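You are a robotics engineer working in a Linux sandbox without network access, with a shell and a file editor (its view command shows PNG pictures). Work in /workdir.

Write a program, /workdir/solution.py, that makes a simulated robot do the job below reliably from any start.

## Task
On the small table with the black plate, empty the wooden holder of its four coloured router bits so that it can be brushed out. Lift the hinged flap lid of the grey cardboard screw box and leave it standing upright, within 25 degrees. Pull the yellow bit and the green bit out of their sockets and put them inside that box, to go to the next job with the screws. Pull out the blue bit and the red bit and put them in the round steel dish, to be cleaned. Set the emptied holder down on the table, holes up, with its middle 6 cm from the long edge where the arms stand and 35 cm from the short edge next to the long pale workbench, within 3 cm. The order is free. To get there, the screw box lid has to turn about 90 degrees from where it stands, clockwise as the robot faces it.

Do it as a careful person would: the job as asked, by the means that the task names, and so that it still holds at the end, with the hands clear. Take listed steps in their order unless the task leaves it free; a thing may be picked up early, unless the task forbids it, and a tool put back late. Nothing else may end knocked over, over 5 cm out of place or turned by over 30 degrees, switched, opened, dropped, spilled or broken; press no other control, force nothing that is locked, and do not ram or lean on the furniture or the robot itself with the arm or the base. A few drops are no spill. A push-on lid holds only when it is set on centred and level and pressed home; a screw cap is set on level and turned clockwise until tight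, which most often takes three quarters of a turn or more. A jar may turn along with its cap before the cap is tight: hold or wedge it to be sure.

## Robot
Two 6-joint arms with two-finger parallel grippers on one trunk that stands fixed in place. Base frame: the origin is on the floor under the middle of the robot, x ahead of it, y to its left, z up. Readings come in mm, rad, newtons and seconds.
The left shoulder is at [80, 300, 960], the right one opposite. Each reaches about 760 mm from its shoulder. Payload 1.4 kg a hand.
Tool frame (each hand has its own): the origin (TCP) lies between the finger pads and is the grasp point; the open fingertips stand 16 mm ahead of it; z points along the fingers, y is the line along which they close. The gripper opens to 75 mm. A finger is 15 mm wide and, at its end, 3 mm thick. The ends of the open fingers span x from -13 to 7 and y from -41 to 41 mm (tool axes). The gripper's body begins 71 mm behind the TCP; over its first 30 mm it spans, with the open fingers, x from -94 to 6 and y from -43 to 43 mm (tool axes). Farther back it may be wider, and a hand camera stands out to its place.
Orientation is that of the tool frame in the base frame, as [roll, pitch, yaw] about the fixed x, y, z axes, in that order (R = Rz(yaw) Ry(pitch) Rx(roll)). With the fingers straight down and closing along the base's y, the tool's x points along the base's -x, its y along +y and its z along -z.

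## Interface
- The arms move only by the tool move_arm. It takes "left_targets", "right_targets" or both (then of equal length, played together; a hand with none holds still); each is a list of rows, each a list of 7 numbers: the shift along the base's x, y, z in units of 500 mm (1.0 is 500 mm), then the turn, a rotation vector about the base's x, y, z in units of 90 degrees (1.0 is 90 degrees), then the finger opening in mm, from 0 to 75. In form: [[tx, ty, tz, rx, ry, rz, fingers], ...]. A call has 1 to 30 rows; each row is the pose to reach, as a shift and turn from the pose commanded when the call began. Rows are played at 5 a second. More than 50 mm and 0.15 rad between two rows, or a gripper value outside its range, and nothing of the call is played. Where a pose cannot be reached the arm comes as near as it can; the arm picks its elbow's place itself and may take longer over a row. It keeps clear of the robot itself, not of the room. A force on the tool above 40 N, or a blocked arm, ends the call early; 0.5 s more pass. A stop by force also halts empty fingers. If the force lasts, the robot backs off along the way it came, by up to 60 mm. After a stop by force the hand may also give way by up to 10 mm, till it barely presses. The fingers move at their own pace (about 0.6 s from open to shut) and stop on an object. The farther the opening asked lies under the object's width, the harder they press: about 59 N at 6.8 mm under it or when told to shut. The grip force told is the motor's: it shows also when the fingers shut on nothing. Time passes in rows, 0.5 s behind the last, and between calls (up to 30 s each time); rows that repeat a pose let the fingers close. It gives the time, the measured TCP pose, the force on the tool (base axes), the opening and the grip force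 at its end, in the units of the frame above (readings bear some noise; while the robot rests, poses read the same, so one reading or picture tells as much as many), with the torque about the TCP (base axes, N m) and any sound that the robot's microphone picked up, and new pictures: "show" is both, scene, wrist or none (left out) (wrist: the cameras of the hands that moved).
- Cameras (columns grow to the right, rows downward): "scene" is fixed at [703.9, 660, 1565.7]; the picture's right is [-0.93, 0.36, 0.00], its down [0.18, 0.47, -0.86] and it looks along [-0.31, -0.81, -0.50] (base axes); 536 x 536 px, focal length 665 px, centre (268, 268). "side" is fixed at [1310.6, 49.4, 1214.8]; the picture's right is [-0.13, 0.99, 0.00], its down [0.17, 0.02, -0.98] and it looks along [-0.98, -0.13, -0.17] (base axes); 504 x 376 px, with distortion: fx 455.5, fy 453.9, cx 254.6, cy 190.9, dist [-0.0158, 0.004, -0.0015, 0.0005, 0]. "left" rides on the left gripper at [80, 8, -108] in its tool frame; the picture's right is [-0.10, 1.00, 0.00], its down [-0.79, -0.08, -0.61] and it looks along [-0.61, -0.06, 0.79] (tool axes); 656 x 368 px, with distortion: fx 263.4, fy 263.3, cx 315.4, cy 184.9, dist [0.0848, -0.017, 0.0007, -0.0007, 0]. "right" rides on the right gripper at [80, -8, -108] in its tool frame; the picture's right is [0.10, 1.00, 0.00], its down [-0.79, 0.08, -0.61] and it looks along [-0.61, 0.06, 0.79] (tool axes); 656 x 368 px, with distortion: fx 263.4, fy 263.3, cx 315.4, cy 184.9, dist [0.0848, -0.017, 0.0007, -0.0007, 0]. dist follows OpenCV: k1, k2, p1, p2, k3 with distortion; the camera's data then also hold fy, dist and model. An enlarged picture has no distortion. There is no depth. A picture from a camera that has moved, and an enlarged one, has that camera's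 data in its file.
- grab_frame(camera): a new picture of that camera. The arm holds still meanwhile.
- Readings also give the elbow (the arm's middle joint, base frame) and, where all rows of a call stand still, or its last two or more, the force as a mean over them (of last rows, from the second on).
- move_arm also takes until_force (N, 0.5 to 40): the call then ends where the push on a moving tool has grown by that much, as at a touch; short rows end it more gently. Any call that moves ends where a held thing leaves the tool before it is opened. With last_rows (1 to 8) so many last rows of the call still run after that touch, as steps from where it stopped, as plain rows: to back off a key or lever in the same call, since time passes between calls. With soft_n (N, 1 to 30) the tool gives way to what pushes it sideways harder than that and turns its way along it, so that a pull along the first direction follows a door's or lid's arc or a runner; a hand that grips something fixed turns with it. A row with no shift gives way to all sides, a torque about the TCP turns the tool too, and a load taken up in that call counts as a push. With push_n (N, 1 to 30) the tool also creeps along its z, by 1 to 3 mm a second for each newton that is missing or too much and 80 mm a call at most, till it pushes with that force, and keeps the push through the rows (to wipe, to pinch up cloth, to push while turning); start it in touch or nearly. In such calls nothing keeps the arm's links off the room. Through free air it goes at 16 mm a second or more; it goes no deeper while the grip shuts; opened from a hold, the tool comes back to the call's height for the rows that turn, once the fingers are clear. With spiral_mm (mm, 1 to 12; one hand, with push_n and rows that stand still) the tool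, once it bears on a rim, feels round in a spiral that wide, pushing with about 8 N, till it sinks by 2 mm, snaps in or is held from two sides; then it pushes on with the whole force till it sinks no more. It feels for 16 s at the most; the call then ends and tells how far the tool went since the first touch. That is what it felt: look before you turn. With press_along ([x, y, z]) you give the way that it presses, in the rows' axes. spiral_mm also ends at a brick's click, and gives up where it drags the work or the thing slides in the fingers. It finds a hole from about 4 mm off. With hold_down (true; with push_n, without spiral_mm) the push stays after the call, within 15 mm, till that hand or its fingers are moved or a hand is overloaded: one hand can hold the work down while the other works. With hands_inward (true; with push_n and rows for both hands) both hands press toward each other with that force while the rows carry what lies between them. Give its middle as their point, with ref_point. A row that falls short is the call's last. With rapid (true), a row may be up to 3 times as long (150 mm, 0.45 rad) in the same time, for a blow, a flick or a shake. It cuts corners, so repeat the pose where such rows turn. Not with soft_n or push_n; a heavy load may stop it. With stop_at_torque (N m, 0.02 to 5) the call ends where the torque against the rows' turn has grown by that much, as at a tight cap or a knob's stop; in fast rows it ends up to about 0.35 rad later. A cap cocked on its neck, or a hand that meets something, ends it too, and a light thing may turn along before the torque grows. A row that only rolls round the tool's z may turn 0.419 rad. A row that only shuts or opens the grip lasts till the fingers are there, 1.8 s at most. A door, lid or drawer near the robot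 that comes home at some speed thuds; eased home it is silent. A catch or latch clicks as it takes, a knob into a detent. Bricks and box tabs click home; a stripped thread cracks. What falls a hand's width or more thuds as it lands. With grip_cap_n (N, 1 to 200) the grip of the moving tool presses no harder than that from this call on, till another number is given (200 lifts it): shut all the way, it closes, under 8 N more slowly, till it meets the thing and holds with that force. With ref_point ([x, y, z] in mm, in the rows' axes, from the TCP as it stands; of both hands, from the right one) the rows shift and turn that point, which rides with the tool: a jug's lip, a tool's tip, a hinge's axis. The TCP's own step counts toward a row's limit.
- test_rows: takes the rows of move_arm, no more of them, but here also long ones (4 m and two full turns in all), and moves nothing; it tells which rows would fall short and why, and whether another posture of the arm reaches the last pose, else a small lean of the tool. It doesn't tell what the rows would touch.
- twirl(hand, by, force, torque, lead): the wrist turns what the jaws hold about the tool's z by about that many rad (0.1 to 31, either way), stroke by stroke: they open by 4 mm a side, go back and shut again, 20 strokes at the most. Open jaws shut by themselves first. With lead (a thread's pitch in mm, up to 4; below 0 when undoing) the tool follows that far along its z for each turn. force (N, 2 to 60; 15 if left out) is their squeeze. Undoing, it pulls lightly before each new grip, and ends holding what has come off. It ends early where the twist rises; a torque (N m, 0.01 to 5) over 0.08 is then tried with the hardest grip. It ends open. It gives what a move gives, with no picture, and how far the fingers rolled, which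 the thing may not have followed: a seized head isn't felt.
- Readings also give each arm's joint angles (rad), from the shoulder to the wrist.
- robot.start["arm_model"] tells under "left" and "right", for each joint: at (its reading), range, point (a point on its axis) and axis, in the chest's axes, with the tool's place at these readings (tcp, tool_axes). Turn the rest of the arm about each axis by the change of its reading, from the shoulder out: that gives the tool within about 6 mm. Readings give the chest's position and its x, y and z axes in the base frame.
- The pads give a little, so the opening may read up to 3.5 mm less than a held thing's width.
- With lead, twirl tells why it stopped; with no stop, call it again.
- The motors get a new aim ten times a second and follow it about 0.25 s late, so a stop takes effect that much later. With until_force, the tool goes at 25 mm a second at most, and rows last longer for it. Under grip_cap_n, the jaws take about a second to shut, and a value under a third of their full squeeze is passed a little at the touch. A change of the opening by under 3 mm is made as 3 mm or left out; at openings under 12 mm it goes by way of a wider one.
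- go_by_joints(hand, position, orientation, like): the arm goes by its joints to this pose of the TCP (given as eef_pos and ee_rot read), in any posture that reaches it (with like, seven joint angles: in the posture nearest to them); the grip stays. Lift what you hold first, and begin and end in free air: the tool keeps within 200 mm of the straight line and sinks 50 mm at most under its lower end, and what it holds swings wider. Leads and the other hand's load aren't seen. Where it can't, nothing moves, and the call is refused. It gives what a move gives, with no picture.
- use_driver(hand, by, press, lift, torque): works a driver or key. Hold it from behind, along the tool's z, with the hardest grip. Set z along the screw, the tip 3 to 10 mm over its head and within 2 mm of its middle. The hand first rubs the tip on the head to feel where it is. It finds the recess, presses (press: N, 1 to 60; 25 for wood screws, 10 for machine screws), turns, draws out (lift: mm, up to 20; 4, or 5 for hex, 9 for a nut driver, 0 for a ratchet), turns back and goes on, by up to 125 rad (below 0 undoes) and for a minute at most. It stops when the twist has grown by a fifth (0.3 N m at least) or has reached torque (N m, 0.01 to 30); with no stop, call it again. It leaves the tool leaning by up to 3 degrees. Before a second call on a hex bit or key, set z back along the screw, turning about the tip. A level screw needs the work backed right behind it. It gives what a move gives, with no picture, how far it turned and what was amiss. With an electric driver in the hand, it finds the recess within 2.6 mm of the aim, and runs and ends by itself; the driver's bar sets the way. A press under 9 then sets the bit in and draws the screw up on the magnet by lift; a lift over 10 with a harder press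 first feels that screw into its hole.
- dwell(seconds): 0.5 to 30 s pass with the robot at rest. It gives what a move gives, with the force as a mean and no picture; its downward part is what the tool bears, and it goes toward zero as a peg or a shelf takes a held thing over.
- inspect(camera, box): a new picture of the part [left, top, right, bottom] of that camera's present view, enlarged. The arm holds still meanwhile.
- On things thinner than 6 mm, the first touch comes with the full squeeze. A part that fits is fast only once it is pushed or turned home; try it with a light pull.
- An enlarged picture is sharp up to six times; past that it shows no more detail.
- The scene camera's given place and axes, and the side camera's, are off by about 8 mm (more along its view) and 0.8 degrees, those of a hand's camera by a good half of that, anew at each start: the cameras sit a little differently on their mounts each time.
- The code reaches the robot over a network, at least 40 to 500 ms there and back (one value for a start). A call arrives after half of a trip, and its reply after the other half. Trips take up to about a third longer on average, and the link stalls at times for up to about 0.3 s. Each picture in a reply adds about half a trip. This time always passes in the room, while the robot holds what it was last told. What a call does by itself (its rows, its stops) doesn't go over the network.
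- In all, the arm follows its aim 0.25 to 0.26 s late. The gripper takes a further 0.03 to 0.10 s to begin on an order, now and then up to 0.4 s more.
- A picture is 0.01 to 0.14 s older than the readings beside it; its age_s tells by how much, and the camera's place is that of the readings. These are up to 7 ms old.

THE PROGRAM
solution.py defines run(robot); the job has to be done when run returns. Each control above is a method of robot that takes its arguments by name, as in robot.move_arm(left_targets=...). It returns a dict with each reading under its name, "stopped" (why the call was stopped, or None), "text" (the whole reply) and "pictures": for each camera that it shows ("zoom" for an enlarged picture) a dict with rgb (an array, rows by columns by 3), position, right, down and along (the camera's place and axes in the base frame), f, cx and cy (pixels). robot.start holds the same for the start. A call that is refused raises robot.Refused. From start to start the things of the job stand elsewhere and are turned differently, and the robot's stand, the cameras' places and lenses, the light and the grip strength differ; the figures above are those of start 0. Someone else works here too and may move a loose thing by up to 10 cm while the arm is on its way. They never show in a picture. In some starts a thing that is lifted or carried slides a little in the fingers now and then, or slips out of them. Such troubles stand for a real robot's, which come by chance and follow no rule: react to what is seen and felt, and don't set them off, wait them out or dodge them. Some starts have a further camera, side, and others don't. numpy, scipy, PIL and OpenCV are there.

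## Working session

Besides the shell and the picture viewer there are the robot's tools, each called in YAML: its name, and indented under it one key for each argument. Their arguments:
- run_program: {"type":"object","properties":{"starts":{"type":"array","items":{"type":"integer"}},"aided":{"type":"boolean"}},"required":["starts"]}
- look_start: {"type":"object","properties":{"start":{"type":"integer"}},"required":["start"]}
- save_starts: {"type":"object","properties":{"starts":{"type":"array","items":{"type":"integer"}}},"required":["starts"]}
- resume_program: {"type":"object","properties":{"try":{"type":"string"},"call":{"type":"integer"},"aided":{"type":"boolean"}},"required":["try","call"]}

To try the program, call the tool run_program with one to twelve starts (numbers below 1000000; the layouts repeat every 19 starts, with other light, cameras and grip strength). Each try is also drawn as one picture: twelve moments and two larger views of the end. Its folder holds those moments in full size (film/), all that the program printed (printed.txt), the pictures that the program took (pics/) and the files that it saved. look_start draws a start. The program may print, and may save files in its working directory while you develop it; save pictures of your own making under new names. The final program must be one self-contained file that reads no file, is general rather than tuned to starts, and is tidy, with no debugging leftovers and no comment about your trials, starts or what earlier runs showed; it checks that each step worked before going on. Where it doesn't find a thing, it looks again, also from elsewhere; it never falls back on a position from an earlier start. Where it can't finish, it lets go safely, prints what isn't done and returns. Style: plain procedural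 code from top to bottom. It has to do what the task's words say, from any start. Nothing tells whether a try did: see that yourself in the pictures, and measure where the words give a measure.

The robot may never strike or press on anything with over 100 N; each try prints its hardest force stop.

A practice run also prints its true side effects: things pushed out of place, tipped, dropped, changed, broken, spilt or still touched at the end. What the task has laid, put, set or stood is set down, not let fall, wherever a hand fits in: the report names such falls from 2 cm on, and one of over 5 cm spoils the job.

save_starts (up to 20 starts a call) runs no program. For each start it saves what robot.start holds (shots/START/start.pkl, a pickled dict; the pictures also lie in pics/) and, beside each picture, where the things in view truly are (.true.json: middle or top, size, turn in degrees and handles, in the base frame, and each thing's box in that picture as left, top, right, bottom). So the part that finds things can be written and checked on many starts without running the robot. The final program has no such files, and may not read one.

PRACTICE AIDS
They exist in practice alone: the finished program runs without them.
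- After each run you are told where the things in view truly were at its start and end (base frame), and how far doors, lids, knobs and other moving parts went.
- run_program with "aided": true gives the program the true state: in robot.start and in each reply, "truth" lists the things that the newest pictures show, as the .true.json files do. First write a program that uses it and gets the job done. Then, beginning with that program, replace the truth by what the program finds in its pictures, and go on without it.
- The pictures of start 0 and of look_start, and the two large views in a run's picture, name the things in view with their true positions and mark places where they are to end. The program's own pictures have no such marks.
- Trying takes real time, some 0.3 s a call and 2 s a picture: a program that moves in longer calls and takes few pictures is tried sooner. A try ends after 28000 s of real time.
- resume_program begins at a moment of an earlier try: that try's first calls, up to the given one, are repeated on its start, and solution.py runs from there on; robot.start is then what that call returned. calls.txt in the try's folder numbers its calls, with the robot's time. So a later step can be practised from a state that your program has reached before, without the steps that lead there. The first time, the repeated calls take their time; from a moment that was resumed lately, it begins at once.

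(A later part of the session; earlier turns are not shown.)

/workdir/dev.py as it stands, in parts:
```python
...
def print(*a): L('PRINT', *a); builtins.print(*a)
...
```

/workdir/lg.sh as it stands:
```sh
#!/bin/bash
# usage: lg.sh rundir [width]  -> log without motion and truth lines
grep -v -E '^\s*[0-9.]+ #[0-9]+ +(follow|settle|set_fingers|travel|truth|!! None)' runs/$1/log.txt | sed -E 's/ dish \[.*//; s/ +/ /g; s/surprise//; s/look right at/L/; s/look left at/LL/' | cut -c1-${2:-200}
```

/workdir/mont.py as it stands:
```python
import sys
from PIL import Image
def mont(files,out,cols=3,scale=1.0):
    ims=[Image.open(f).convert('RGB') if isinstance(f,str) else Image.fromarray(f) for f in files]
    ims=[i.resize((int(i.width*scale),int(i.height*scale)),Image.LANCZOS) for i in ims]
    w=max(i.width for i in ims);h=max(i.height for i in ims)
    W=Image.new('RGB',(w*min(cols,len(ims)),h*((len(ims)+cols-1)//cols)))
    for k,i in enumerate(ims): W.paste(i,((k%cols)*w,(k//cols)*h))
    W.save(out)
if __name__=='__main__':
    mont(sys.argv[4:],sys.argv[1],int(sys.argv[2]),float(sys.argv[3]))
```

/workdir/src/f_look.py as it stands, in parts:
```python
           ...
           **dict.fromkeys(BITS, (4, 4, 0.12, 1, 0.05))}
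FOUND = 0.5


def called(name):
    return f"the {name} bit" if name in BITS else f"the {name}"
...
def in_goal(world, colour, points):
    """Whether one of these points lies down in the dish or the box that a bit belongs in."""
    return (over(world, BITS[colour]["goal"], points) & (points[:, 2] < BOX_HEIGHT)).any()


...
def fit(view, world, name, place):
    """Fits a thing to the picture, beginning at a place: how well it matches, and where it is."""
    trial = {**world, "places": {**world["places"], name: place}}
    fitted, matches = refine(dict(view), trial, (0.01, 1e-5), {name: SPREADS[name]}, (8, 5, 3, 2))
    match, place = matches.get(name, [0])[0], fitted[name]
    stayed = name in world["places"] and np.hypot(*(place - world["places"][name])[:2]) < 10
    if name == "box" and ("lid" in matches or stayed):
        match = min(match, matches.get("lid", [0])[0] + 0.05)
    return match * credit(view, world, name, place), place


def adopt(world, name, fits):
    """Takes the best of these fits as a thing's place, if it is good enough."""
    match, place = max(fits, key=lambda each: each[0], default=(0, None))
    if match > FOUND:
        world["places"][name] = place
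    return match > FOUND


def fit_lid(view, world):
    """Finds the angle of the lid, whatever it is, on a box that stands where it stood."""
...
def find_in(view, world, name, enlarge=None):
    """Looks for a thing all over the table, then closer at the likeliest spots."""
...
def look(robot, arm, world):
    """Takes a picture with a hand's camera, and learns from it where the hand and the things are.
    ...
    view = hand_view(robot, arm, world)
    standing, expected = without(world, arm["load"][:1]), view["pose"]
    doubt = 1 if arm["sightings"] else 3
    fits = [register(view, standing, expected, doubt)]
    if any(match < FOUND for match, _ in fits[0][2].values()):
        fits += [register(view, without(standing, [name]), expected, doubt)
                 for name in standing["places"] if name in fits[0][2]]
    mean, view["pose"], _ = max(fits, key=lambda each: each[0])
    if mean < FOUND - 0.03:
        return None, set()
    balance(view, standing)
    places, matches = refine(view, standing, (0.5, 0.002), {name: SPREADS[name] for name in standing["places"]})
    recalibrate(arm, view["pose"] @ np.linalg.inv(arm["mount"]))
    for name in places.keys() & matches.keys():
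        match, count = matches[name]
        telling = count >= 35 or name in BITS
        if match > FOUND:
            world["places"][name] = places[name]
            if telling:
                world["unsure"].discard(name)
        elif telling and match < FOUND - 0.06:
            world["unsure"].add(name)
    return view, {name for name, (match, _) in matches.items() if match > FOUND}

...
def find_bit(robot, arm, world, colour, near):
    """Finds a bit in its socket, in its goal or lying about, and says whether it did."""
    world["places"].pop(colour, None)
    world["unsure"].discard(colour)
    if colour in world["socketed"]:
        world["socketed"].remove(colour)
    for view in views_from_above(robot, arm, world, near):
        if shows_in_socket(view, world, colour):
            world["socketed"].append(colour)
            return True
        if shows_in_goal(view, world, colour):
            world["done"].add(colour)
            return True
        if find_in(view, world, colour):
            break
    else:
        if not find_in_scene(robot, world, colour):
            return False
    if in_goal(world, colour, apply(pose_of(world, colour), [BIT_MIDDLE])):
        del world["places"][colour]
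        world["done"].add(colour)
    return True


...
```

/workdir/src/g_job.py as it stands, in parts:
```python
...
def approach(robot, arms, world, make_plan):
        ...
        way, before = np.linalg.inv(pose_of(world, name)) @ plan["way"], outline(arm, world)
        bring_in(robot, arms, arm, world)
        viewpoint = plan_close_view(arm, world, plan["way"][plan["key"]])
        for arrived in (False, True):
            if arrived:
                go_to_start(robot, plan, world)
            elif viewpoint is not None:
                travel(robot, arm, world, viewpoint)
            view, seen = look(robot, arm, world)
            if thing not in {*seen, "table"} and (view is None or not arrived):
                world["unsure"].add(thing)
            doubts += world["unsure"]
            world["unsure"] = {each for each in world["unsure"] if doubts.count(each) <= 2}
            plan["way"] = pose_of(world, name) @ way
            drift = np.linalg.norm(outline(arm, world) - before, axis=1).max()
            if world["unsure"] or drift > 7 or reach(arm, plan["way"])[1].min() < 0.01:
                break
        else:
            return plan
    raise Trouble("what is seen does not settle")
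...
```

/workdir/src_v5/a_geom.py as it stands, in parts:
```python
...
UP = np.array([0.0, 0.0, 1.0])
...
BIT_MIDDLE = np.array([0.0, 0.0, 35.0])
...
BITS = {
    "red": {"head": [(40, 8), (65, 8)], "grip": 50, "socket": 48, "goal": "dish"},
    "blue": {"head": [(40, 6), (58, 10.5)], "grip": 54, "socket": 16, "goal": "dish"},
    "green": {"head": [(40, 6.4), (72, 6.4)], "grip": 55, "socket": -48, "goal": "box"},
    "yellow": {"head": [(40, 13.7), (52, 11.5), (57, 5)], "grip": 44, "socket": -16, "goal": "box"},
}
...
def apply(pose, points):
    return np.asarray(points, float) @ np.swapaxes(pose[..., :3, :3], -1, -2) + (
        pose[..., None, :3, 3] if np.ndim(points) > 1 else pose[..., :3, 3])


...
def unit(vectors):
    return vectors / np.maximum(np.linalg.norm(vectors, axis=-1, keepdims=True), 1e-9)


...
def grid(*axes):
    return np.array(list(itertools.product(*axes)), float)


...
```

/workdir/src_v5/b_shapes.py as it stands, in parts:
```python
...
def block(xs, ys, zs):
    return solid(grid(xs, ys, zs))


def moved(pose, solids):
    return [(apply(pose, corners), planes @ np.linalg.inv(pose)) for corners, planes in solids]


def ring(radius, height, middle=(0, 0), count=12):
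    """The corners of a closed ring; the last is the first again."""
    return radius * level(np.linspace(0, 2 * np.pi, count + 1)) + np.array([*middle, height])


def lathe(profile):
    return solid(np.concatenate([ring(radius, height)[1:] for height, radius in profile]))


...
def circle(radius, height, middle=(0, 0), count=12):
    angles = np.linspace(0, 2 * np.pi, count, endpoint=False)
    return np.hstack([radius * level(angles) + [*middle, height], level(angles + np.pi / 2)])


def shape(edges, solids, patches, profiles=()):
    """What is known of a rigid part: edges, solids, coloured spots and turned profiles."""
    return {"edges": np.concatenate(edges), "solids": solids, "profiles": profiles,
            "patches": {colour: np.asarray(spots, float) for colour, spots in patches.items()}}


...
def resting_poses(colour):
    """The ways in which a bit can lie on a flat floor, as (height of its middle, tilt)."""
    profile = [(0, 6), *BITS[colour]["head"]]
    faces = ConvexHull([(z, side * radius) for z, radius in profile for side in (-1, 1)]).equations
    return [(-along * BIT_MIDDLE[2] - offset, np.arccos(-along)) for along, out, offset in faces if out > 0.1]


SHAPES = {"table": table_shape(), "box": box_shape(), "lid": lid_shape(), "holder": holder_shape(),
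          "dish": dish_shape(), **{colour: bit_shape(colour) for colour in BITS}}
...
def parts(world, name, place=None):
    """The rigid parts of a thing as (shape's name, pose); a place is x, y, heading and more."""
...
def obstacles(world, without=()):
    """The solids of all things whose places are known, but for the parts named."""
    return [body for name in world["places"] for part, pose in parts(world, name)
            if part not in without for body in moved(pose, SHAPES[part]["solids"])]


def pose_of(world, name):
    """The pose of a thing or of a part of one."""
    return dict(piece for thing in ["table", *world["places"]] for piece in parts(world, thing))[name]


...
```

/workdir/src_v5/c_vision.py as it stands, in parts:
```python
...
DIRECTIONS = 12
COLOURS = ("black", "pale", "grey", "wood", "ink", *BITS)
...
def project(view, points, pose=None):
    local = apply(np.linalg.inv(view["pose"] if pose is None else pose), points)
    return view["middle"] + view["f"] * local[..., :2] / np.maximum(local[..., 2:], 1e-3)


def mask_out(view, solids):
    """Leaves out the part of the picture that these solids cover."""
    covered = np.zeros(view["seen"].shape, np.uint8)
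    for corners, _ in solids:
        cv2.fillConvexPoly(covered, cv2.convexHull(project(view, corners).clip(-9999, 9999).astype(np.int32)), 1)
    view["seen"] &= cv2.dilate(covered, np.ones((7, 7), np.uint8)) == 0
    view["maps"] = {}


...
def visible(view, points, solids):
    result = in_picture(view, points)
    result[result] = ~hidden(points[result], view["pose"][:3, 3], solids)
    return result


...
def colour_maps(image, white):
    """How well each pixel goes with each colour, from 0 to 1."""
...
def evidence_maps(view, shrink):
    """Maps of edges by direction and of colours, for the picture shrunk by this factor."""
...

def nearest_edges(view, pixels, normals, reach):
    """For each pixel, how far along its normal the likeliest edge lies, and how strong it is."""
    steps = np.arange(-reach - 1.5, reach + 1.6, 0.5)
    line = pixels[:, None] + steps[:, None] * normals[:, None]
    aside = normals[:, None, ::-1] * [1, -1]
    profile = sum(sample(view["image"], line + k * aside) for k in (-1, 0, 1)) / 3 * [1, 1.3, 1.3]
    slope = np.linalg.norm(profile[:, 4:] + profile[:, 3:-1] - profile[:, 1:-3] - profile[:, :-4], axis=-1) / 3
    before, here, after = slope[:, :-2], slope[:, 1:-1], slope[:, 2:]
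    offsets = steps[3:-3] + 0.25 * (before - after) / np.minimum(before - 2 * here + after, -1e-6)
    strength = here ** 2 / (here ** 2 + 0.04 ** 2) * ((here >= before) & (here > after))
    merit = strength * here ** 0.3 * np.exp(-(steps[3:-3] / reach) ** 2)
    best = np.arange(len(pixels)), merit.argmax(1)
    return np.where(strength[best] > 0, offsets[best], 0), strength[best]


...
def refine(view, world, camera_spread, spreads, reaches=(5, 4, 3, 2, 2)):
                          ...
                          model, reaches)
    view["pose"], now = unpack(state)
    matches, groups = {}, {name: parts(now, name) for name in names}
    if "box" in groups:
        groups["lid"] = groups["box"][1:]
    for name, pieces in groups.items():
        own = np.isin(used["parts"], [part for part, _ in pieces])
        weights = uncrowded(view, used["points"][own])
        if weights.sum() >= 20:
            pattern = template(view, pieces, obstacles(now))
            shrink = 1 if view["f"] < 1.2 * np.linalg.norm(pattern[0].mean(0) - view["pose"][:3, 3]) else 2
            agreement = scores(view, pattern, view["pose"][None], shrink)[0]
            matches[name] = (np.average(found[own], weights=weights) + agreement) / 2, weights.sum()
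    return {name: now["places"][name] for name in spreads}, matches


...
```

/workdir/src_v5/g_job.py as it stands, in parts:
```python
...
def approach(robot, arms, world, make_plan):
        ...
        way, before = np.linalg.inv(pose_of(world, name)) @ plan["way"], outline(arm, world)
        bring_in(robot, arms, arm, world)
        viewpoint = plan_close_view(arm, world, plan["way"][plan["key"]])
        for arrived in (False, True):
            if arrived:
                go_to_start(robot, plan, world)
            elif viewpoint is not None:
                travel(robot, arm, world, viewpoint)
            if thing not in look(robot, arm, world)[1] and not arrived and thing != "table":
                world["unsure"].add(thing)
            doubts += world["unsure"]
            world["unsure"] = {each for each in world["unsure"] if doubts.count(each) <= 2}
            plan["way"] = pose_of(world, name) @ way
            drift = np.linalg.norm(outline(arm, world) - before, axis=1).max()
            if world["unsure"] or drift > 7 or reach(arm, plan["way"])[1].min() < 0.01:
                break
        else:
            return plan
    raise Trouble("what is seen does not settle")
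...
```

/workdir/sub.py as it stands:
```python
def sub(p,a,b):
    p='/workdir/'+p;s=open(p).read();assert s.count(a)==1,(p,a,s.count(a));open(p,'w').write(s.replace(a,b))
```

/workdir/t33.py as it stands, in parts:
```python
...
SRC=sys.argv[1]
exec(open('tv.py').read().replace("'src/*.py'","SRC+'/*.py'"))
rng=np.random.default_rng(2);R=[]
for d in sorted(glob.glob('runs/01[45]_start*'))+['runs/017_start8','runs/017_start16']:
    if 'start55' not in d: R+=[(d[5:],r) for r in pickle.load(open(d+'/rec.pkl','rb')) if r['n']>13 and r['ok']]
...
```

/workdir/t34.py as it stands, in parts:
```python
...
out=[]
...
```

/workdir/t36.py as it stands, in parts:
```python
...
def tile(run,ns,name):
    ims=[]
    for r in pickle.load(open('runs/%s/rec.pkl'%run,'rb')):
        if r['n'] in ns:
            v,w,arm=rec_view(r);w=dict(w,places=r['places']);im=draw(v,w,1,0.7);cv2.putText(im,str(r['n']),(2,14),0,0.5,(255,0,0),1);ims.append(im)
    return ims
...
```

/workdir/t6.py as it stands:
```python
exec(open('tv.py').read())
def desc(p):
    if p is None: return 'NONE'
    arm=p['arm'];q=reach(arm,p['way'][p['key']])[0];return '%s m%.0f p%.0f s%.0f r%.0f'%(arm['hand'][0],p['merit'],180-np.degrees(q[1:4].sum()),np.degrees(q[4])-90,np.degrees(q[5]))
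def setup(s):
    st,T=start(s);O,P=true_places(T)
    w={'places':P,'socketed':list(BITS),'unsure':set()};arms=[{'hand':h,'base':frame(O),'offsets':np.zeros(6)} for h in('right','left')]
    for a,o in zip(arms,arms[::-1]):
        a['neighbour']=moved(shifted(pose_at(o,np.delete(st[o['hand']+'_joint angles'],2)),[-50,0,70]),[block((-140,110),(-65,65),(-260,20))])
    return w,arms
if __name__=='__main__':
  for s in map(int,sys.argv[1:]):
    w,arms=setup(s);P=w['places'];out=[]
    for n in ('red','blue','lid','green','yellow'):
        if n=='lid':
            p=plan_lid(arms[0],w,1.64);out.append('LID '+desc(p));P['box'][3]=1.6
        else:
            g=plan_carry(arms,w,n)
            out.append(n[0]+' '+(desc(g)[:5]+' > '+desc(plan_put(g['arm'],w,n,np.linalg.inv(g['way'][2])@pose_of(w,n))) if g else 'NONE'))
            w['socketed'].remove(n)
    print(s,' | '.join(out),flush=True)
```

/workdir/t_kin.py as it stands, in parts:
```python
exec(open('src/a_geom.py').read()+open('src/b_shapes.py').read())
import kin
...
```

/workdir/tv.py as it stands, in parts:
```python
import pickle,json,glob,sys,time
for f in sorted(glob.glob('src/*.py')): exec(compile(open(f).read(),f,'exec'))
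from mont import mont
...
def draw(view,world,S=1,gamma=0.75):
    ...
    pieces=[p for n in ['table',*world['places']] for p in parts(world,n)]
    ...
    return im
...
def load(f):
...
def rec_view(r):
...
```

View /workdir/pics/t36.png

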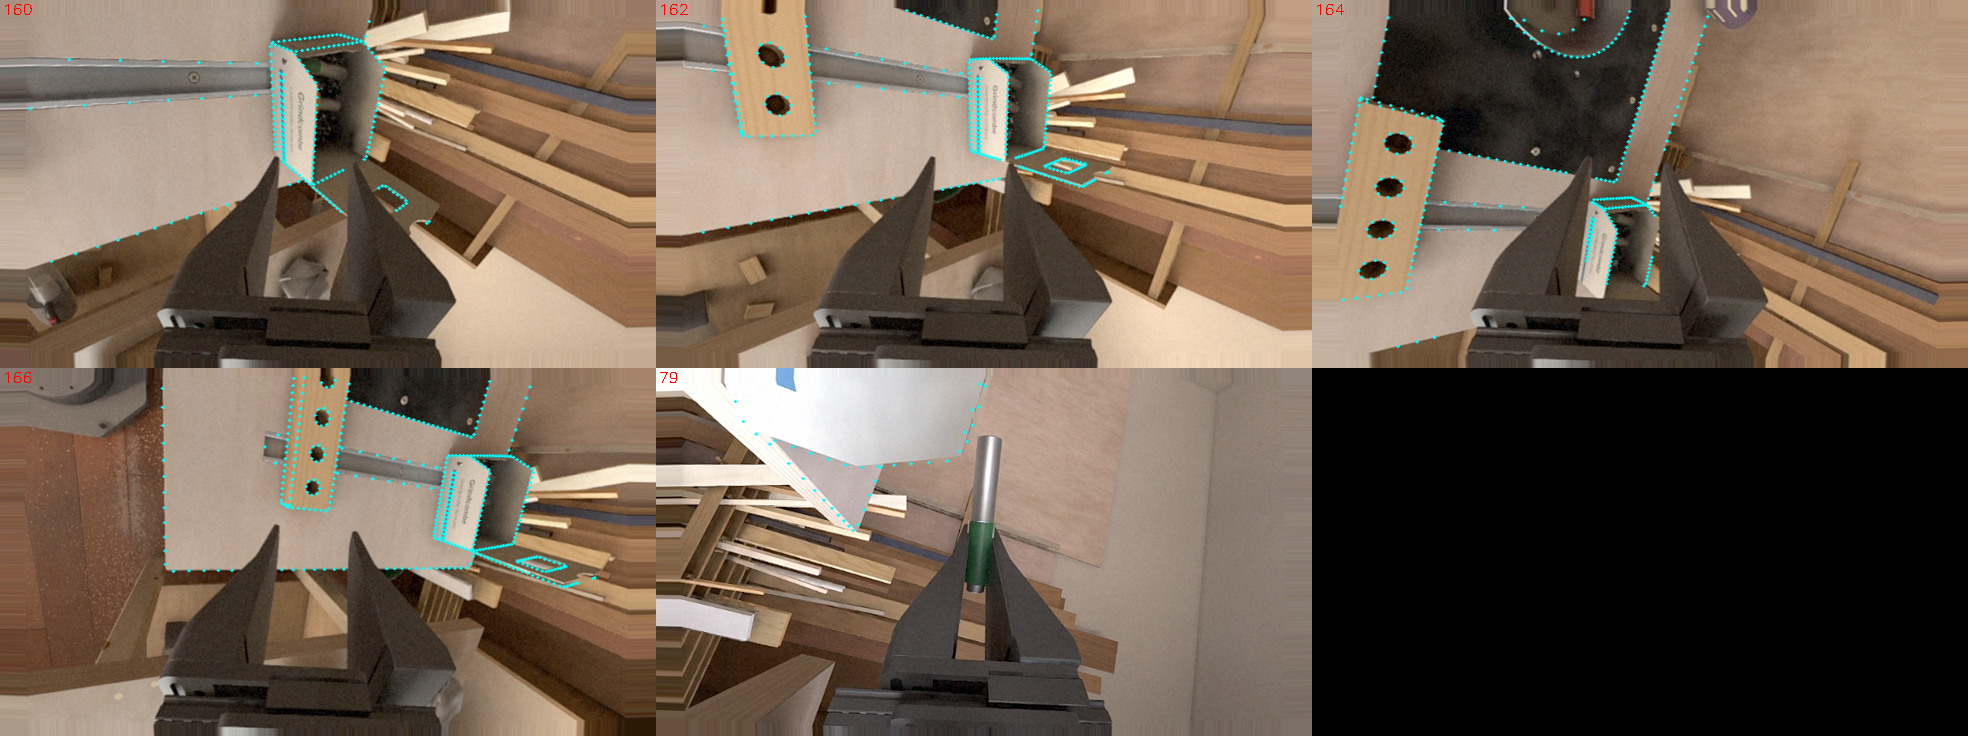

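```bash
cd /workdir && python - <<'E'
from sub import sub
sub('src/g_job.py','''            view, seen = look(robot, arm, world)
            if thing not in {*seen, "table"} and (view is None or not arrived):
                world["unsure"].add(thing)
''','''            if thing not in look(robot, arm, world)[1] and not arrived and thing != "table":
                world["unsure"].add(thing)
''')
sub('src/f_look.py','''    if mean < FOUND - 0.03:
        return None, set()
''','''    if mean < FOUND - 0.03:
        world["unsure"] |= {name for name, (_, count) in fits[0][2].items() if count >= PLENTY} - {"table"}
        return None, set()
''')
sub('src/f_look.py','count >= 35 or','count >= PLENTY or')
sub('src/f_look.py','''FOUND = 0.5
''','''FOUND = 0.5
# So many edge points in view tell for sure whether a thing is there.
PLENTY = 35
''')
E
cat > t37.py <<'E'
"""Lying-bit finding on recorded overhead views."""
import sys,glob,pickle,os
SRC=sys.argv[1]
exec(open('tv.py').read().replace("'src/*.py'","SRC+'/*.py'"))
if not os.path.exists('/tmp/lying.pkl'):
    D={}
    for d in sorted(glob.glob('runs/01[5-9]_start*')):
        for r in pickle.load(open(d+'/rec.pkl','rb')):
            if not r['ok'] or r['O'] is None or r['tool'][2,3]<125: continue
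            v=None
            for c in BITS:
                t=r['truth'].get(c)
                if not t or t['tilt']<20: continue
                p=np.array(t['centre'])-r['O']
                if v is None: v,w,arm=rec_view(r)
                if arm['load'][:1]==(c,) or p[2]>45 or p[2]<0 or in_goal(w,c,p[None]): continue
                if visible(v,p+grid((-15,15),(-15,15),[8]),obstacles(w)).sum()>=3 and np.linalg.norm(v['pose'][:3,3]-p)<380: D.setdefault((d[5:],c,tuple((p/8).round())),[]).append(r)
    rng=np.random.default_rng(0);S=[(k,x[i]) for k,x in D.items() for i in rng.permutation(len(x))[:4]]
    pickle.dump(S,open('/tmp/lying.pkl','wb'))
S=pickle.load(open('/tmp/lying.pkl','rb'));res={}
_adopt=adopt
def adopt(world,name,fits):
    global best;best=max([m for m,p in fits],default=0);return _adopt(world,name,fits)
part=int(sys.argv[2]) if len(sys.argv)>2 else None
for i,((run,c,_),r) in enumerate(S):
    v,w,arm=rec_view(r);w['places']={k:x for k,x in r['places'].items() if k!=c and (k,)!=arm['load'][:1]};w['socketed']=[x for x in w['socketed'] if x!=c]
    t=r['truth'][c];p=np.array(t['centre'])-r['O']
    if find_in(v,w,c):
        P=pose_of(w,c);mid=apply(P,BITS[c]['head'][-1][0]/2*UP);e=np.hypot(*(mid-p)[:2]);dt=np.degrees(np.arccos(P[2,2]))-t['tilt']
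        s=('+' if e<7 and abs(dt)<25 else 'X')+'%.2f'%best+('' if e<7 and abs(dt)<25 else '(%.0f,%.0f)'%(e,dt))
    else: s='-%.2f'%best
    res.setdefault('%s %s %s %d'%(run,c,p.astype(int),t['tilt']),[]).append(s)
for k,x in res.items(): print(k,*x)
a=[s[0] for x in res.values() for s in x];print(SRC,{k:a.count(k) for k in '+-X'})
E
time OMP_NUM_THREADS=1 python t37.py src
```

```text
015_start55 yellow [170 106  26] 144 X0.52(10,-44) +0.63 X0.58(12,-65) X0.65(13,-65)
016_start0 green [284 278  10] 90 +0.70 -0.00 +0.67 +0.64
017_start0 green [ 17 123   6] 89 +0.56 -0.47
017_start3 red [112 227   8] 87 +0.64 +0.70 +0.67 +0.64
017_start5 red [140 198  37] 86 +0.60 +0.64 +0.59 -0.43
017_start5 red [247 249   8] 87 +0.77 +0.76 +0.70 +0.77
017_start5 yellow [162 114   6] 89 -0.50 +0.50 -0.49
017_start5 yellow [164 112   6] 89 X0.59(27,12)
017_start5 yellow [166 119   8] 85 -0.49 +0.56 +0.56 -0.44
017_start5 yellow [187 118   8] 85 +0.50 -0.49 +0.54 -0.44
018_start0 yellow [181  45  11] 79 +0.51 +0.55 -0.35 +0.52
018_start1 blue [108 242   8] 86 X0.63(40,-1) +0.66
018_start1 blue [111 240   8] 86 +0.64 +0.61
018_start14 blue [163 247   8] 86 +0.73 +0.59 +0.56 +0.72
018_start3 yellow [147  20  28] 180 X0.50(13,-38) X0.53(12,-38) X0.57(17,-80) -0.50
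018_start3 yellow [ 9 42 11] 79 +0.70 +0.71
018_start5 red [242 125   7] 88 +0.67 +0.66 X0.51(40,-0) +0.69
src {'+': 36, '-': 11, 'X': 9}
real	0m47.783s
user	0m46.287s
sys	0m2.963s
```

```bash
cd /workdir && cat > t38.py <<'E'
"""Two-view lying-bit finding."""
import sys,glob,pickle,os
exec(open('tv.py').read())
if sys.argv[1]=='stand':
    def resting_poses(colour):
        profile = [(0, 6), *BITS[colour]["head"]]
        faces = ConvexHull([(z, side * radius) for z, radius in profile for side in (-1, 1)]).equations
        return [(-along * BIT_MIDDLE[2] - offset, np.arccos(-along)) for along, out, offset in faces if out > -0.1]
print({c:np.round(resting_poses(c),2).tolist() for c in BITS})
S=pickle.load(open('/tmp/lying.pkl','rb'));G={}
def adopt(world,name,f):
    global fits;fits=f;return False
FOUND=2
for k,r in S:
    c=k[1];v,w,arm=rec_view(r);w['places']={k:x for k,x in r['places'].items() if k!=c and (k,)!=arm['load'][:1]};w['socketed']=[x for x in w['socketed'] if x!=c]
    find_in(v,w,c);G.setdefault(k,[]).append((v,w,sorted(fits,key=lambda e:-e[0])[:6],r))
def mark(c,w,r,m,place,thr):
    t=r['truth'][c];p=np.array(t['centre'])-r['O']
    if m<=thr: return '-%.2f'%m
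    P=parts(w,c,place)[0][1];mid=apply(P,BITS[c]['head'][-1][0]/2*UP);e=np.hypot(*(mid-p)[:2]);dt=np.degrees(np.arccos(P[2,2]))-t['tilt']
    return ('+' if e<7 and abs(dt)<25 else 'X')+'%.2f'%m
A=[];B=[]
for k,g in G.items():
    c=k[1];one=[mark(c,w,r,*(f[0] if f else (0,0)),0.5) for v,w,f,r in g];two=[]
    for a,b in itertools.combinations(g,2):
        p=np.array(a[3]['truth'][c]['centre'])-a[3]['O'];ang=np.arccos(unit(a[0]['pose'][:3,3]-p)@unit(b[0]['pose'][:3,3]-p))
        if ang<0.25: continue
        cand=[((m+fit(o[0],o[1],c,pl)[0])/2,pl) for s,o in ((a,b),(b,a)) for m,pl in s[2]]
        two.append(mark(c,a[1],a[3],*max(cand,key=lambda e:e[0]),0.45))
    print(k[0],c,g[0][3]['truth'][c]['tilt'],*one,'|',*two);A+=one;B+=two
print([{k:[s[0] for s in a].count(k) for k in '+-X'} for a in (A,B)])
E
(OMP_NUM_THREADS=1 python t38.py lie > o1.txt 2>&1 & OMP_NUM_THREADS=1 python t38.py stand > o2.txt 2>&1; wait); tail -1 o1.txt; cat o2.txt
```

```text
[{'+': 36, '-': 11, 'X': 9}, {'+': 12, '-': 4, 'X': 8}]
{'red': [[30.0, 3.14], [8.0, 1.57], [35.0, 0.0], [7.74, 1.52]], 'blue': [[23.0, 3.14], [35.0, 0.0], [8.69, 1.49]], 'green': [[37.0, 3.14], [6.4, 1.57], [35.0, 0.0], [6.35, 1.56]], 'yellow': [[35.0, 0.0], [12.51, 1.38], [14.38, 1.75], [22.0, 3.14], [20.49, 2.49]]}
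015_start55 yellow 144 X0.52 +0.63 X0.58 X0.65 | X0.55 X0.54 X0.57
016_start0 green 90 +0.70 -0.43 +0.67 +0.64 | -0.35 +0.68 +0.69
017_start0 green 89 +0.56 X0.51 |
017_start3 red 87 +0.64 +0.70 +0.67 +0.64 |
017_start5 red 86 +0.60 +0.64 +0.59 -0.43 | +0.64 -0.32 +0.64 -0.33
017_start5 red 87 +0.77 +0.76 +0.70 +0.77 | +0.73 +0.73 +0.74
017_start5 yellow 89 -0.50 +0.50 -0.49 X0.59 |
017_start5 yellow 85 -0.49 +0.56 +0.56 -0.44 |
017_start5 yellow 85 +0.50 -0.49 +0.54 -0.44 | +0.48 +0.52 +0.45 +0.48 -0.45
018_start0 yellow 79 +0.51 +0.55 -0.35 +0.52 | +0.49
018_start1 blue 86 X0.63 +0.66 +0.64 +0.61 |
018_start14 blue 86 +0.73 +0.59 +0.56 +0.72 |
018_start3 yellow 180 X0.50 X0.53 +0.64 -0.50 | X0.51 X0.54 X0.51
018_start3 yellow 79 +0.70 +0.71 |
018_start5 red 88 +0.67 +0.66 X0.51 +0.69 | X0.50 X0.52
[{'+': 37, '-': 10, 'X': 9}, {'+': 12, '-': 4, 'X': 8}]
```

```bash
cd /workdir && cat > t39.py <<'E'
import sys,glob,pickle,os
exec(open('tv.py').read())
S=pickle.load(open('/tmp/lying.pkl','rb'));ims=[]
def adopt(world,name,f):
    global fits;fits=f;return False
for k,r in S:
    c=k[1];v,w,arm=rec_view(r);w['places']={k:x for k,x in r['places'].items() if k!=c and (k,)!=arm['load'][:1]};w['socketed']=[x for x in w['socketed'] if x!=c]
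    if k[0][:3]=='016' or '017_start3' in k[0] or '14' in k[0]: continue
    find_in(v,w,c);m,place=max(fits,key=lambda e:e[0]);t=r['truth'][c];p=np.array(t['centre'])-r['O']
    P=parts(w,c,place)[0][1];mid=apply(P,BITS[c]['head'][-1][0]/2*UP);e=np.hypot(*(mid-p)[:2]);dt=np.degrees(np.arccos(P[2,2]))-t['tilt']
    if m>0.5 and e<7 and abs(dt)<25: continue
    w['places'][c]=place;im=np.pad(draw(v,w,3,0.6),[(150,150),(150,150),(0,0)]);x,y=(project(v,p)*3).astype(int);im=im[y:y+300,x:x+300].copy()
    cv2.putText(im,'%s %.2f e%.0f t%.0f'%(k[0],m,e,dt),(2,14),0,0.5,(255,0,0),1);ims.append(im)
ims=ims[:18];ims+=[0*ims[0]]*(-len(ims)%6)
Image.fromarray(np.vstack([np.hstack(ims[i:i+6]) for i in range(0,len(ims),6)])).save('pics/t39.png')
E
python t39.py
```

```text
(no output)
```

View /workdir/pics/t39.png

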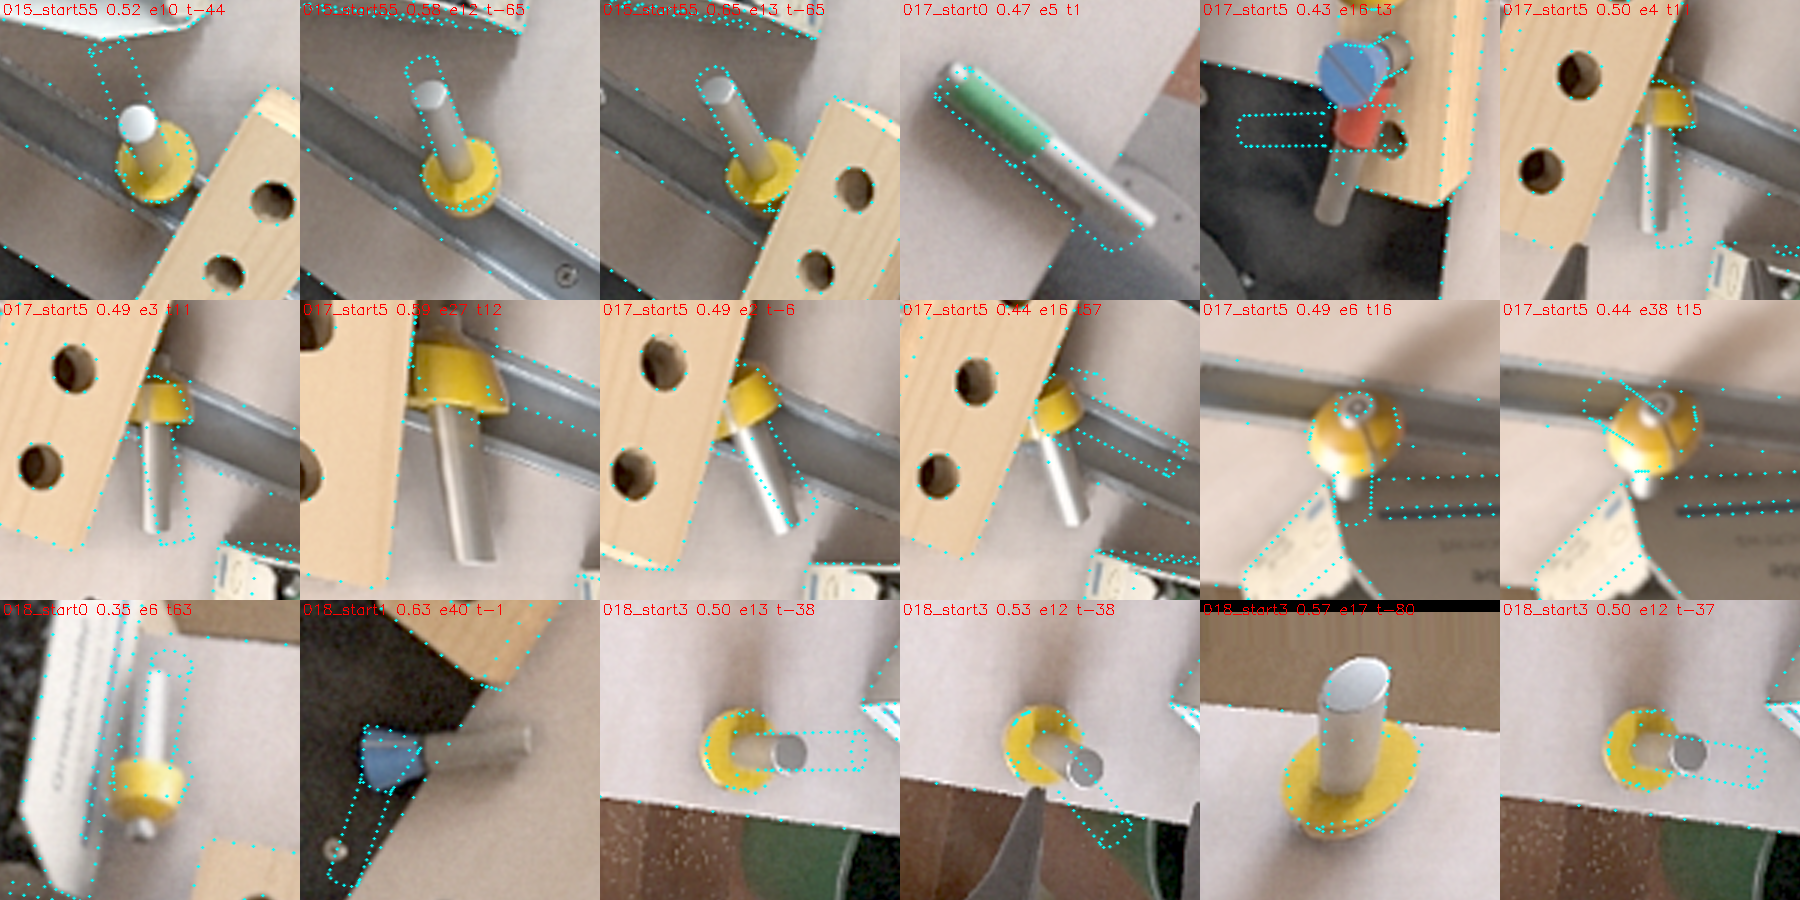

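```bash
cd /workdir && cat > t40.py <<'E'
"""Variants of the bit template on recorded overhead views."""
import sys,glob,pickle,os
exec(open('tv.py').read())
V=sys.argv[1]
def resting_poses(colour):
    profile = [(0, 6), *BITS[colour]["head"]]
    faces = ConvexHull([(z, side * radius) for z, radius in profile for side in (-1, 1)]).equations
    return [(-along * BIT_MIDDLE[2] - offset, np.arccos(-along)) for along, out, offset in faces if out > 0.1 or along>0.99]
def bit_shape(colour):
    head = BITS[colour]["head"]
    shank = [(0, 6), (head[0][0], 6)]
    heights = np.linspace(head[0][0] + 4, head[-1][0] - 4, 3)
    spots = np.concatenate([ring(np.interp(z, *zip(*head)) + 0.3, z, count=6)[1:] for z in heights])
    if 'u' in V and head[0][1]>10: spots=np.concatenate([spots,ring(11,39.7,count=12)[1:]])
    edges = [circle(radius + 0.2, height) for height, radius in (shank[0], head[0], head[-1])]
    if 'e' in V: edges=[circle(radius + 0.2, height,count=int(2*radius)) for height, radius in (shank[0], *head)]
    P={colour: spots}
    if 'g' in V: P['grey']=np.concatenate([ring(6.3,z,count=4)[1:] for z in (4,14,24,34)])
    if 'p' in V: P['pale']=np.concatenate([ring(6.3,z,count=4)[1:] for z in (4,14,24,34)])
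    return shape(edges, [lathe(shank), lathe(head)], P, [shank, head])
for c in BITS: SHAPES[c]=bit_shape(c)
_fit=fit
def fit(view,world,name,place):
    m,place=_fit(view,world,name,place)
    if 'i' in V:
        pose=parts(world,name,place)[0][1];(sh,_),(hd,_)=moved(pose,SHAPES[name]['solids'])
        if 'shade' not in view: view['shade']=colour_maps(cv2.GaussianBlur(view["image"], (0, 0), 0.8), view["white"])[name]*view['seen']
        mask=np.zeros(view['seen'].shape,np.uint8);order=[(hd,1),(sh,0)] if apply(np.linalg.inv(pose),view['pose'][:3,3])[2]<40 else [(sh,0),(hd,1)]
        for pts,val in order: cv2.fillConvexPoly(mask,cv2.convexHull((project(view,pts)*8).astype(np.int32)),val,8,3)
        near=np.zeros_like(mask);cv2.fillConvexPoly(near,cv2.convexHull(project(view,hd.mean(0)+grid(*[(-25,25)]*3)).astype(np.int32)),1)
        s=view['shade']*near;iou=(s*mask).sum()/max(np.maximum(s,mask).sum(),1)
        m=m*0.7+0.3*iou
    return m,place
S=pickle.load(open('/tmp/lying.pkl','rb'));out=[]
def adopt(world,name,f):
    global fits;fits=f;return False
FOUND=2
for k,r in S:
    c=k[1];v,w,arm=rec_view(r);w['places']={k:x for k,x in r['places'].items() if k!=c and (k,)!=arm['load'][:1]};w['socketed']=[x for x in w['socketed'] if x!=c]
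    find_in(v,w,c);t=r['truth'][c];p=np.array(t['centre'])-r['O']
    def good(place):
        P=parts(w,c,place)[0][1];mid=apply(P,BITS[c]['head'][-1][0]/2*UP);return np.hypot(*(mid-p)[:2])<7 and abs(np.degrees(np.arccos(P[2,2]))-t['tilt'])<25
    out.append((max([m for m,pl in fits if good(pl)],default=0),max([m for m,pl in fits if not good(pl)],default=0)))
o=np.array(out);print(V,'best is true',(o[:,0]>o[:,1]).sum(),'of',len(o),'right>.5',((o[:,0]>o[:,1])&(o[:,0]>.5)).sum(),'wrong>.5',((o[:,0]<o[:,1])&(o[:,1]>.5)).sum(),'no true cand',(o[:,0]==0).sum(),'true',np.percentile(o[:,0],[10,50]),'margin',np.percentile(o[:,0]-o[:,1],[10,25,50]))
E
export OMP_NUM_THREADS=1; for pair in "0 u" "ug up" "ue ui"; do for v in $pair; do python t40.py $v & done; wait; done
```

```text
0 best is true 41 of 56 right>.5 37 wrong>.5 9 no true cand 12 true [0.   0.57] margin [-0.5  -0.    0.06]
u best is true 40 of 56 right>.5 39 wrong>.5 8 no true cand 11 true [0.   0.59] margin [-0.45 -0.04  0.07]
up best is true 36 of 56 right>.5 34 wrong>.5 8 no true cand 17 true [0.   0.57] margin [-0.48 -0.41  0.08]
ug best is true 39 of 56 right>.5 38 wrong>.5 11 no true cand 12 true [0.   0.62] margin [-0.51 -0.05  0.1 ]
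ue best is true 37 of 56 right>.5 35 wrong>.5 13 no true cand 10 true [0.   0.58] margin [-0.47 -0.04  0.06]
ui best is true 43 of 56 right>.5 37 wrong>.5 7 no true cand 3 true [0.19 0.6 ] margin [-0.35  0.02  0.07]
```

```bash
cd /workdir && python - <<'E'
s=open('t40.py').read()
s=s.replace("V=sys.argv[1]\n","V=sys.argv[1]\nexec(open('src/c_vision.py').read().replace('weights.sum() >= 20','weights.sum() >= (10 if name in BITS else 20)').replace('/ (weights.sum() + 20)','/ (weights.sum() + 20)'))\n")
s=s.replace("m=m*0.7+0.3*iou","a=0.5 if 'I' in V else 0.3;m=m*(1-a)+a*iou")
open('t40.py','w').write(s)
E
export OMP_NUM_THREADS=1; for pair in "0 u" "ui uiI" "ugi uei"; do for v in $pair; do python t40.py $v & done; wait; done
```

```text
0 best is true 41 of 56 right>.5 41 wrong>.5 12 no true cand 4 true [0.49 0.62] margin [-0.06 -0.    0.07]
u best is true 43 of 56 right>.5 43 wrong>.5 10 no true cand 3 true [0.49 0.64] margin [-0.05  0.02  0.07]
ui best is true 47 of 56 right>.5 43 wrong>.5 4 no true cand 3 true [0.47 0.68] margin [-0.02  0.02  0.07]
uiI best is true 46 of 56 right>.5 38 wrong>.5 6 no true cand 3 true [0.47 0.69] margin [-0.01  0.01  0.06]
ugi best is true 48 of 56 right>.5 47 wrong>.5 5 no true cand 3 true [0.49 0.67] margin [-0.01  0.03  0.08]
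uei best is true 42 of 56 right>.5 38 wrong>.5 10 no true cand 3 true [0.47 0.67] margin [-0.04  0.    0.07]
```

```bash
cd /workdir && python - <<'E'
from sub import sub
sub('src/b_shapes.py','''    spots = np.concatenate([ring(np.interp(z, *zip(*head)) + 0.3, z, count=6)[1:] for z in heights])
    edges = [circle(radius + 0.2, height) for height, radius in (shank[0], head[0], head[-1])]
    return shape(edges, [lathe(shank), lathe(head)], {colour: spots}, [shank, head])
''','''    paint = [ring(np.interp(z, *zip(*head)) + 0.3, z, count=6)[1:] for z in heights]
    if head[0][1] > 12:
        paint.append(ring(11, head[0][0] - 0.3)[1:])
    steel = [ring(6.3, z, count=4)[1:] for z in (4, 14, 24, 34)]
    edges = [circle(radius + 0.2, height) for height, radius in (shank[0], head[0], head[-1])]
    return shape(edges, [lathe(shank), lathe(head)],
                 {colour: np.concatenate(paint), "grey": np.concatenate(steel)}, [shank, head])
''')
sub('src/b_shapes.py','''    """The ways in which a bit can lie on a flat floor, as (height of its middle, tilt)."""''','''    """The ways in which a bit can lie or stand on its head, as (height of its middle, tilt)."""''')
sub('src/b_shapes.py','''for along, out, offset in faces if out > 0.1]''','''
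            for along, out, offset in faces if out > 0.1 or along > 0.99]'''.replace('\n','\n',1))
sub('src/c_vision.py','''def mask_out(view, solids):
    """Leaves out the part of the picture that these solids cover."""
    covered = np.zeros(view["seen"].shape, np.uint8)
    for corners, _ in solids:
        cv2.fillConvexPoly(covered, cv2.convexHull(project(view, corners).clip(-9999, 9999).astype(np.int32)), 1)
    view["seen"] &= cv2.dilate(covered, np.ones((7, 7), np.uint8)) == 0
''','''def silhouette(view, solids):
    covered = np.zeros(view["seen"].shape, np.uint8)
    for corners, _ in solids:
        pixels = project(view, corners).clip(-9999, 9999).round().astype(np.int32)
        cv2.fillConvexPoly(covered, cv2.convexHull(pixels), 1)
    return covered


def mask_out(view, solids):
    """Leaves out the part of the picture that these solids cover."""
    view["seen"] &= cv2.dilate(silhouette(view, solids), np.ones((7, 7), np.uint8)) == 0
''')
sub('src/c_vision.py','''def nearest_edges(''','''def colour_overlap(view, colour, pose):
    """How well a bit's head in this pose covers the patch of its colour, from 0 to 1."""
    shank, head = moved(pose, SHAPES[colour]["solids"])
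    expected = silhouette(view, [head]) * view["seen"]
    if apply(np.linalg.inv(pose), view["pose"][:3, 3])[2] < BITS[colour]["head"][0][0]:
        expected *= 1 - silhouette(view, [shank])
    around = silhouette(view, [block(*np.add.outer(head[0].mean(0), [-25, 25]))])
    shown = evidence_maps(view, 1)[DIRECTIONS + COLOURS.index(colour), 1:-1, 1:-1] * around
    return (shown * expected).sum() / max(np.maximum(shown, expected).sum(), 1)


def nearest_edges(''')
sub('src/c_vision.py','weights.sum() >= 20:','weights.sum() >= (10 if name in BITS else 20):')
sub('src/f_look.py','''        match = min(match, matches.get("lid", [0])[0] + 0.05)
''','''        match = min(match, matches.get("lid", [0])[0] + 0.05)
    if name in BITS:
        match = 0.7 * match + 0.3 * colour_overlap(view, name, parts(world, name, place)[0][1])
''')
sub('src/f_look.py','''        telling = count >= PLENTY or name in BITS
        if match > FOUND:
            world["places"][name] = places[name]
            if telling:
                world["unsure"].discard(name)
        elif telling and match < FOUND - 0.06:
''','''        if match > FOUND:
            world["places"][name] = places[name]
            if count >= PLENTY or name in BITS:
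                world["unsure"].discard(name)
        elif count >= PLENTY and match < FOUND - 0.06:
''')
E
sed -i 's/np.arccos(-along)) $/np.arccos(-along))/' src/b_shapes.py
cat > t41.py <<'E'
"""False lying-bit fits in views that don't show the bit loose."""
import sys,glob,pickle
SRC=sys.argv[1]
exec(open('tv.py').read().replace("'src/*.py'","SRC+'/*.py'"))
rng=np.random.default_rng(2);R=[]
for d in sorted(glob.glob('runs/01[45]_start*')):
    if 'start55' not in d: R+=[(d[5:],r) for r in pickle.load(open(d+'/rec.pkl','rb')) if r['ok'] and r['tool'][2,3]>130]
R=[R[i] for i in rng.permutation(len(R))[:110]];out=[]
def adopt(world,name,f):
    global fits;fits=f;return False
for run,r in R:
    v,w,arm=rec_view(r);w['places']={k:x for k,x in r['places'].items() if (k,)!=arm['load'][:1]}
    for c in BITS:
        if c not in r['truth'] or arm['load'][:1] in ((c,),('holder',)): continue
        p=np.array(r['truth'][c]['centre'])-r['O'];w2=dict(w,socketed=[x for x in w['socketed'] if x!=c])
        find_in(v,w2,c);f=[(m,pl) for m,pl in fits if np.hypot(*(pl-np.pad(p,(0,2)))[:2])>55]
        if f: m,pl=max(f,key=lambda e:e[0]);out.append((round(float(m),2),c,run,r['n'],pl[:2].astype(int).tolist()))
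print(SRC,len(out),sorted(out)[::-1][:6])
E
export OMP_NUM_THREADS=1; (python t37.py src | tail -18 | grep -E 'X|-0|src' & python t41.py src; wait)
```

```text
017_start3 red [112 227   8] 87 +0.60 +0.62 X0.62(43,0) +0.60
017_start5 yellow [162 114   6] 89 -0.49 +0.51 X0.50(18,11)
017_start5 yellow [164 112   6] 89 X0.62(27,11)
017_start5 yellow [187 118   8] 85 +0.51 -0.50 +0.57 -0.44
018_start0 yellow [181  45  11] 79 +0.55 -0.48 -0.48 +0.50
018_start14 blue [163 247   8] 86 +0.73 X0.59(7,-0) +0.59 +0.72
src {'+': 47, '-': 5, 'X': 4}
src 65 [(0.64, 'red', '014_start23', 18, [131, 262]), (0.6, 'red', '015_start46', 11, [185, 185]), (0.6, 'green', '014_start21', 46, [159, 39]), (0.56, 'blue', '015_start46', 11, [182, 143]), (0.55, 'green', '014_start23', 63, [161, 16]), (0.54, 'green', '015_start46', 17, [224, 380])]
```

```bash
cd /workdir && cat t26.py; ./lg.sh 018_start5 120 | grep -E '#(4[0-9]|5[0-9]|6[0-9]|7[0-9]) (plan|appr|PRINT)'; grep -E '#(7[0-9]) ' runs/018_start5/log.txt | grep -v ' look ' | sed -E 's/ +/ /g' | cut -c1-130; grep -E '#(6[0-9]|7[0-4]) +look' runs/018_start5/log.txt | sed -E 's/.* (box \[.*)/\1/; s/ +/ /g' | cut -c1-200 | tail -2;  grep -E '#(7[0-4]) +look' runs/018_start5/log.txt | sed -E 's/.* (red \[.*)/\1/; s/ +/ /g' | cut -c1-200
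```

```text
exec(open('t6.py').read().split("if __name__")[0])
rng=np.random.default_rng(int(sys.argv[1]));res=[]
for k in range(int(sys.argv[2])):
    s=rng.integers(19);w,arms=setup(s);P=w['places'];n=rng.choice(list(BITS))
    order=['red','blue','green','yellow'];w['socketed']=order[order.index(n)+1:]
    if BITS[n]['goal']=='box': P['box'][3]=1.6
    while True:
        a=P['holder'][:2]+[0,BITS[n]['socket']];b=P[BITS[n]['goal']][:2]
        xy=a+rng.random()*(b-a)+rng.normal(0,35,2);rp=resting_poses(n);h,t=rp[rng.integers(len(rp))]
        place=np.array([*xy,rng.uniform(0,6.3),h,t]);pose=parts(w,n,place)[0][1];B=load_balls(n,pose)
        gap=distances(B[:,:3],B[:,3],obstacles(w),50).min()
        if gap>0.5 and ground(w,B[:,:3]).max()==0 and xy.min()>30: break
    P[n]=place;t0=time.time();p=plan_taking(arms,w,n,plan_put)
    p2=p
    if not p and not w['socketed'] or not p:
        P['holder']=np.array([60,350,0]);w['socketed']=[];p2=plan_taking(arms,w,n,plan_put)
    res.append((bool(p),bool(p2)))
    if not p or p['merit']<-15: print(s,n,'xy',xy.round(),'tilt %.0f gap %.0f'%(np.degrees(t),gap),p and round(p['merit']),p2 and round(p2['merit']),'grips',[len(plan_grips(a,w,n)) for a in arms],flush=True)
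print(np.mean(res,0))
 64.6 #41 plan_taking None 0s
 64.6 #41 PRINT the red bit into the dish: there is no way to reach it
 73.3 #48 plan_taking right red -15.3 p27 s-14 r-80 4s
 98.2 #63 plan_taking right red -15.1 p30 s-2 r-87 4s
 106.4 #67 plan_taking right red -15.5 p30 s-2 r-88 4s
 115.7 #72 approach right red -15.5 p30 s-2 r-87
 126.2 #79 PRINT the red bit into the dish: the grip missed the red bit
 114.8 #70 set_fingers right [209.8 122.8 81.8] err [-0.5 -1.3 -8.9] gap 30.6 F [-1.1, -0.4, 0.1]
 115.7 #71 travel right [218.2 124.8 67.9] err [-0.6 -0.3 -0.3] gap 30.6 F [-4.1, -1.4, 0.9]
 115.7 #71 settle right [218.2 124.8 67.9] err [-0.6 -0.3 -0.3] gap 30.6 F [-4.1, -1.4, 0.9]
 115.7 #72 approach right red -15.5 p30 s-2 r-87
 118.3 #73 follow right [236.7 133.5 25.1] err [-0.3 0. 1.5] gap 30.6 F [-4.3, -1.8, -0.5]
 119.2 #74 truth red [242. 125. 7.] yaw 20.0 tilt 88 now None
 121.2 #76 settle right [236. 132.9 22.7] err [-0.9 -0.6 -0.8] gap 30.6 F [8.1, 3.6, -0.2]
 122.7 #77 truth box [269. 56. 32.] yaw -72.0 tilt 0 now None
 122.7 #77 truth red [382. 136. 8.] yaw 171.0 tilt 87 now None
 122.7 #77 set_fingers right [242.3 135.9 36. ] err [ 5.4 2.4 12.5] gap 0.0 F [1.3, 0.9, 0.8]
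 124.3 #78 truth red [423. 117. 7.] yaw 153.0 tilt 88 now None
 124.3 #78 set_fingers right [240.3 136.3 34.3] err [ 3.4 2.8 10.7] gap 30.9 F [1.7, 0.5, 1.4]
 126.2 #79 follow right [217.8 122.5 63.5] err [-0.9 -2.5 -4.7] gap 30.9 F [4.1, 2.5, -0.4]
 126.2 #79 PRINT the red bit into the dish: the grip missed the red bit
box [ 0.7 0.3 -161.7 0.7] red [ -0.8 1.6 110.9 435.1]
box [ 0.6 -0.5 -161.5 0.8] red [ -0.8 1.6 110.9 435.1]
red [ -0.8 1.6 110.9 435.1]
```

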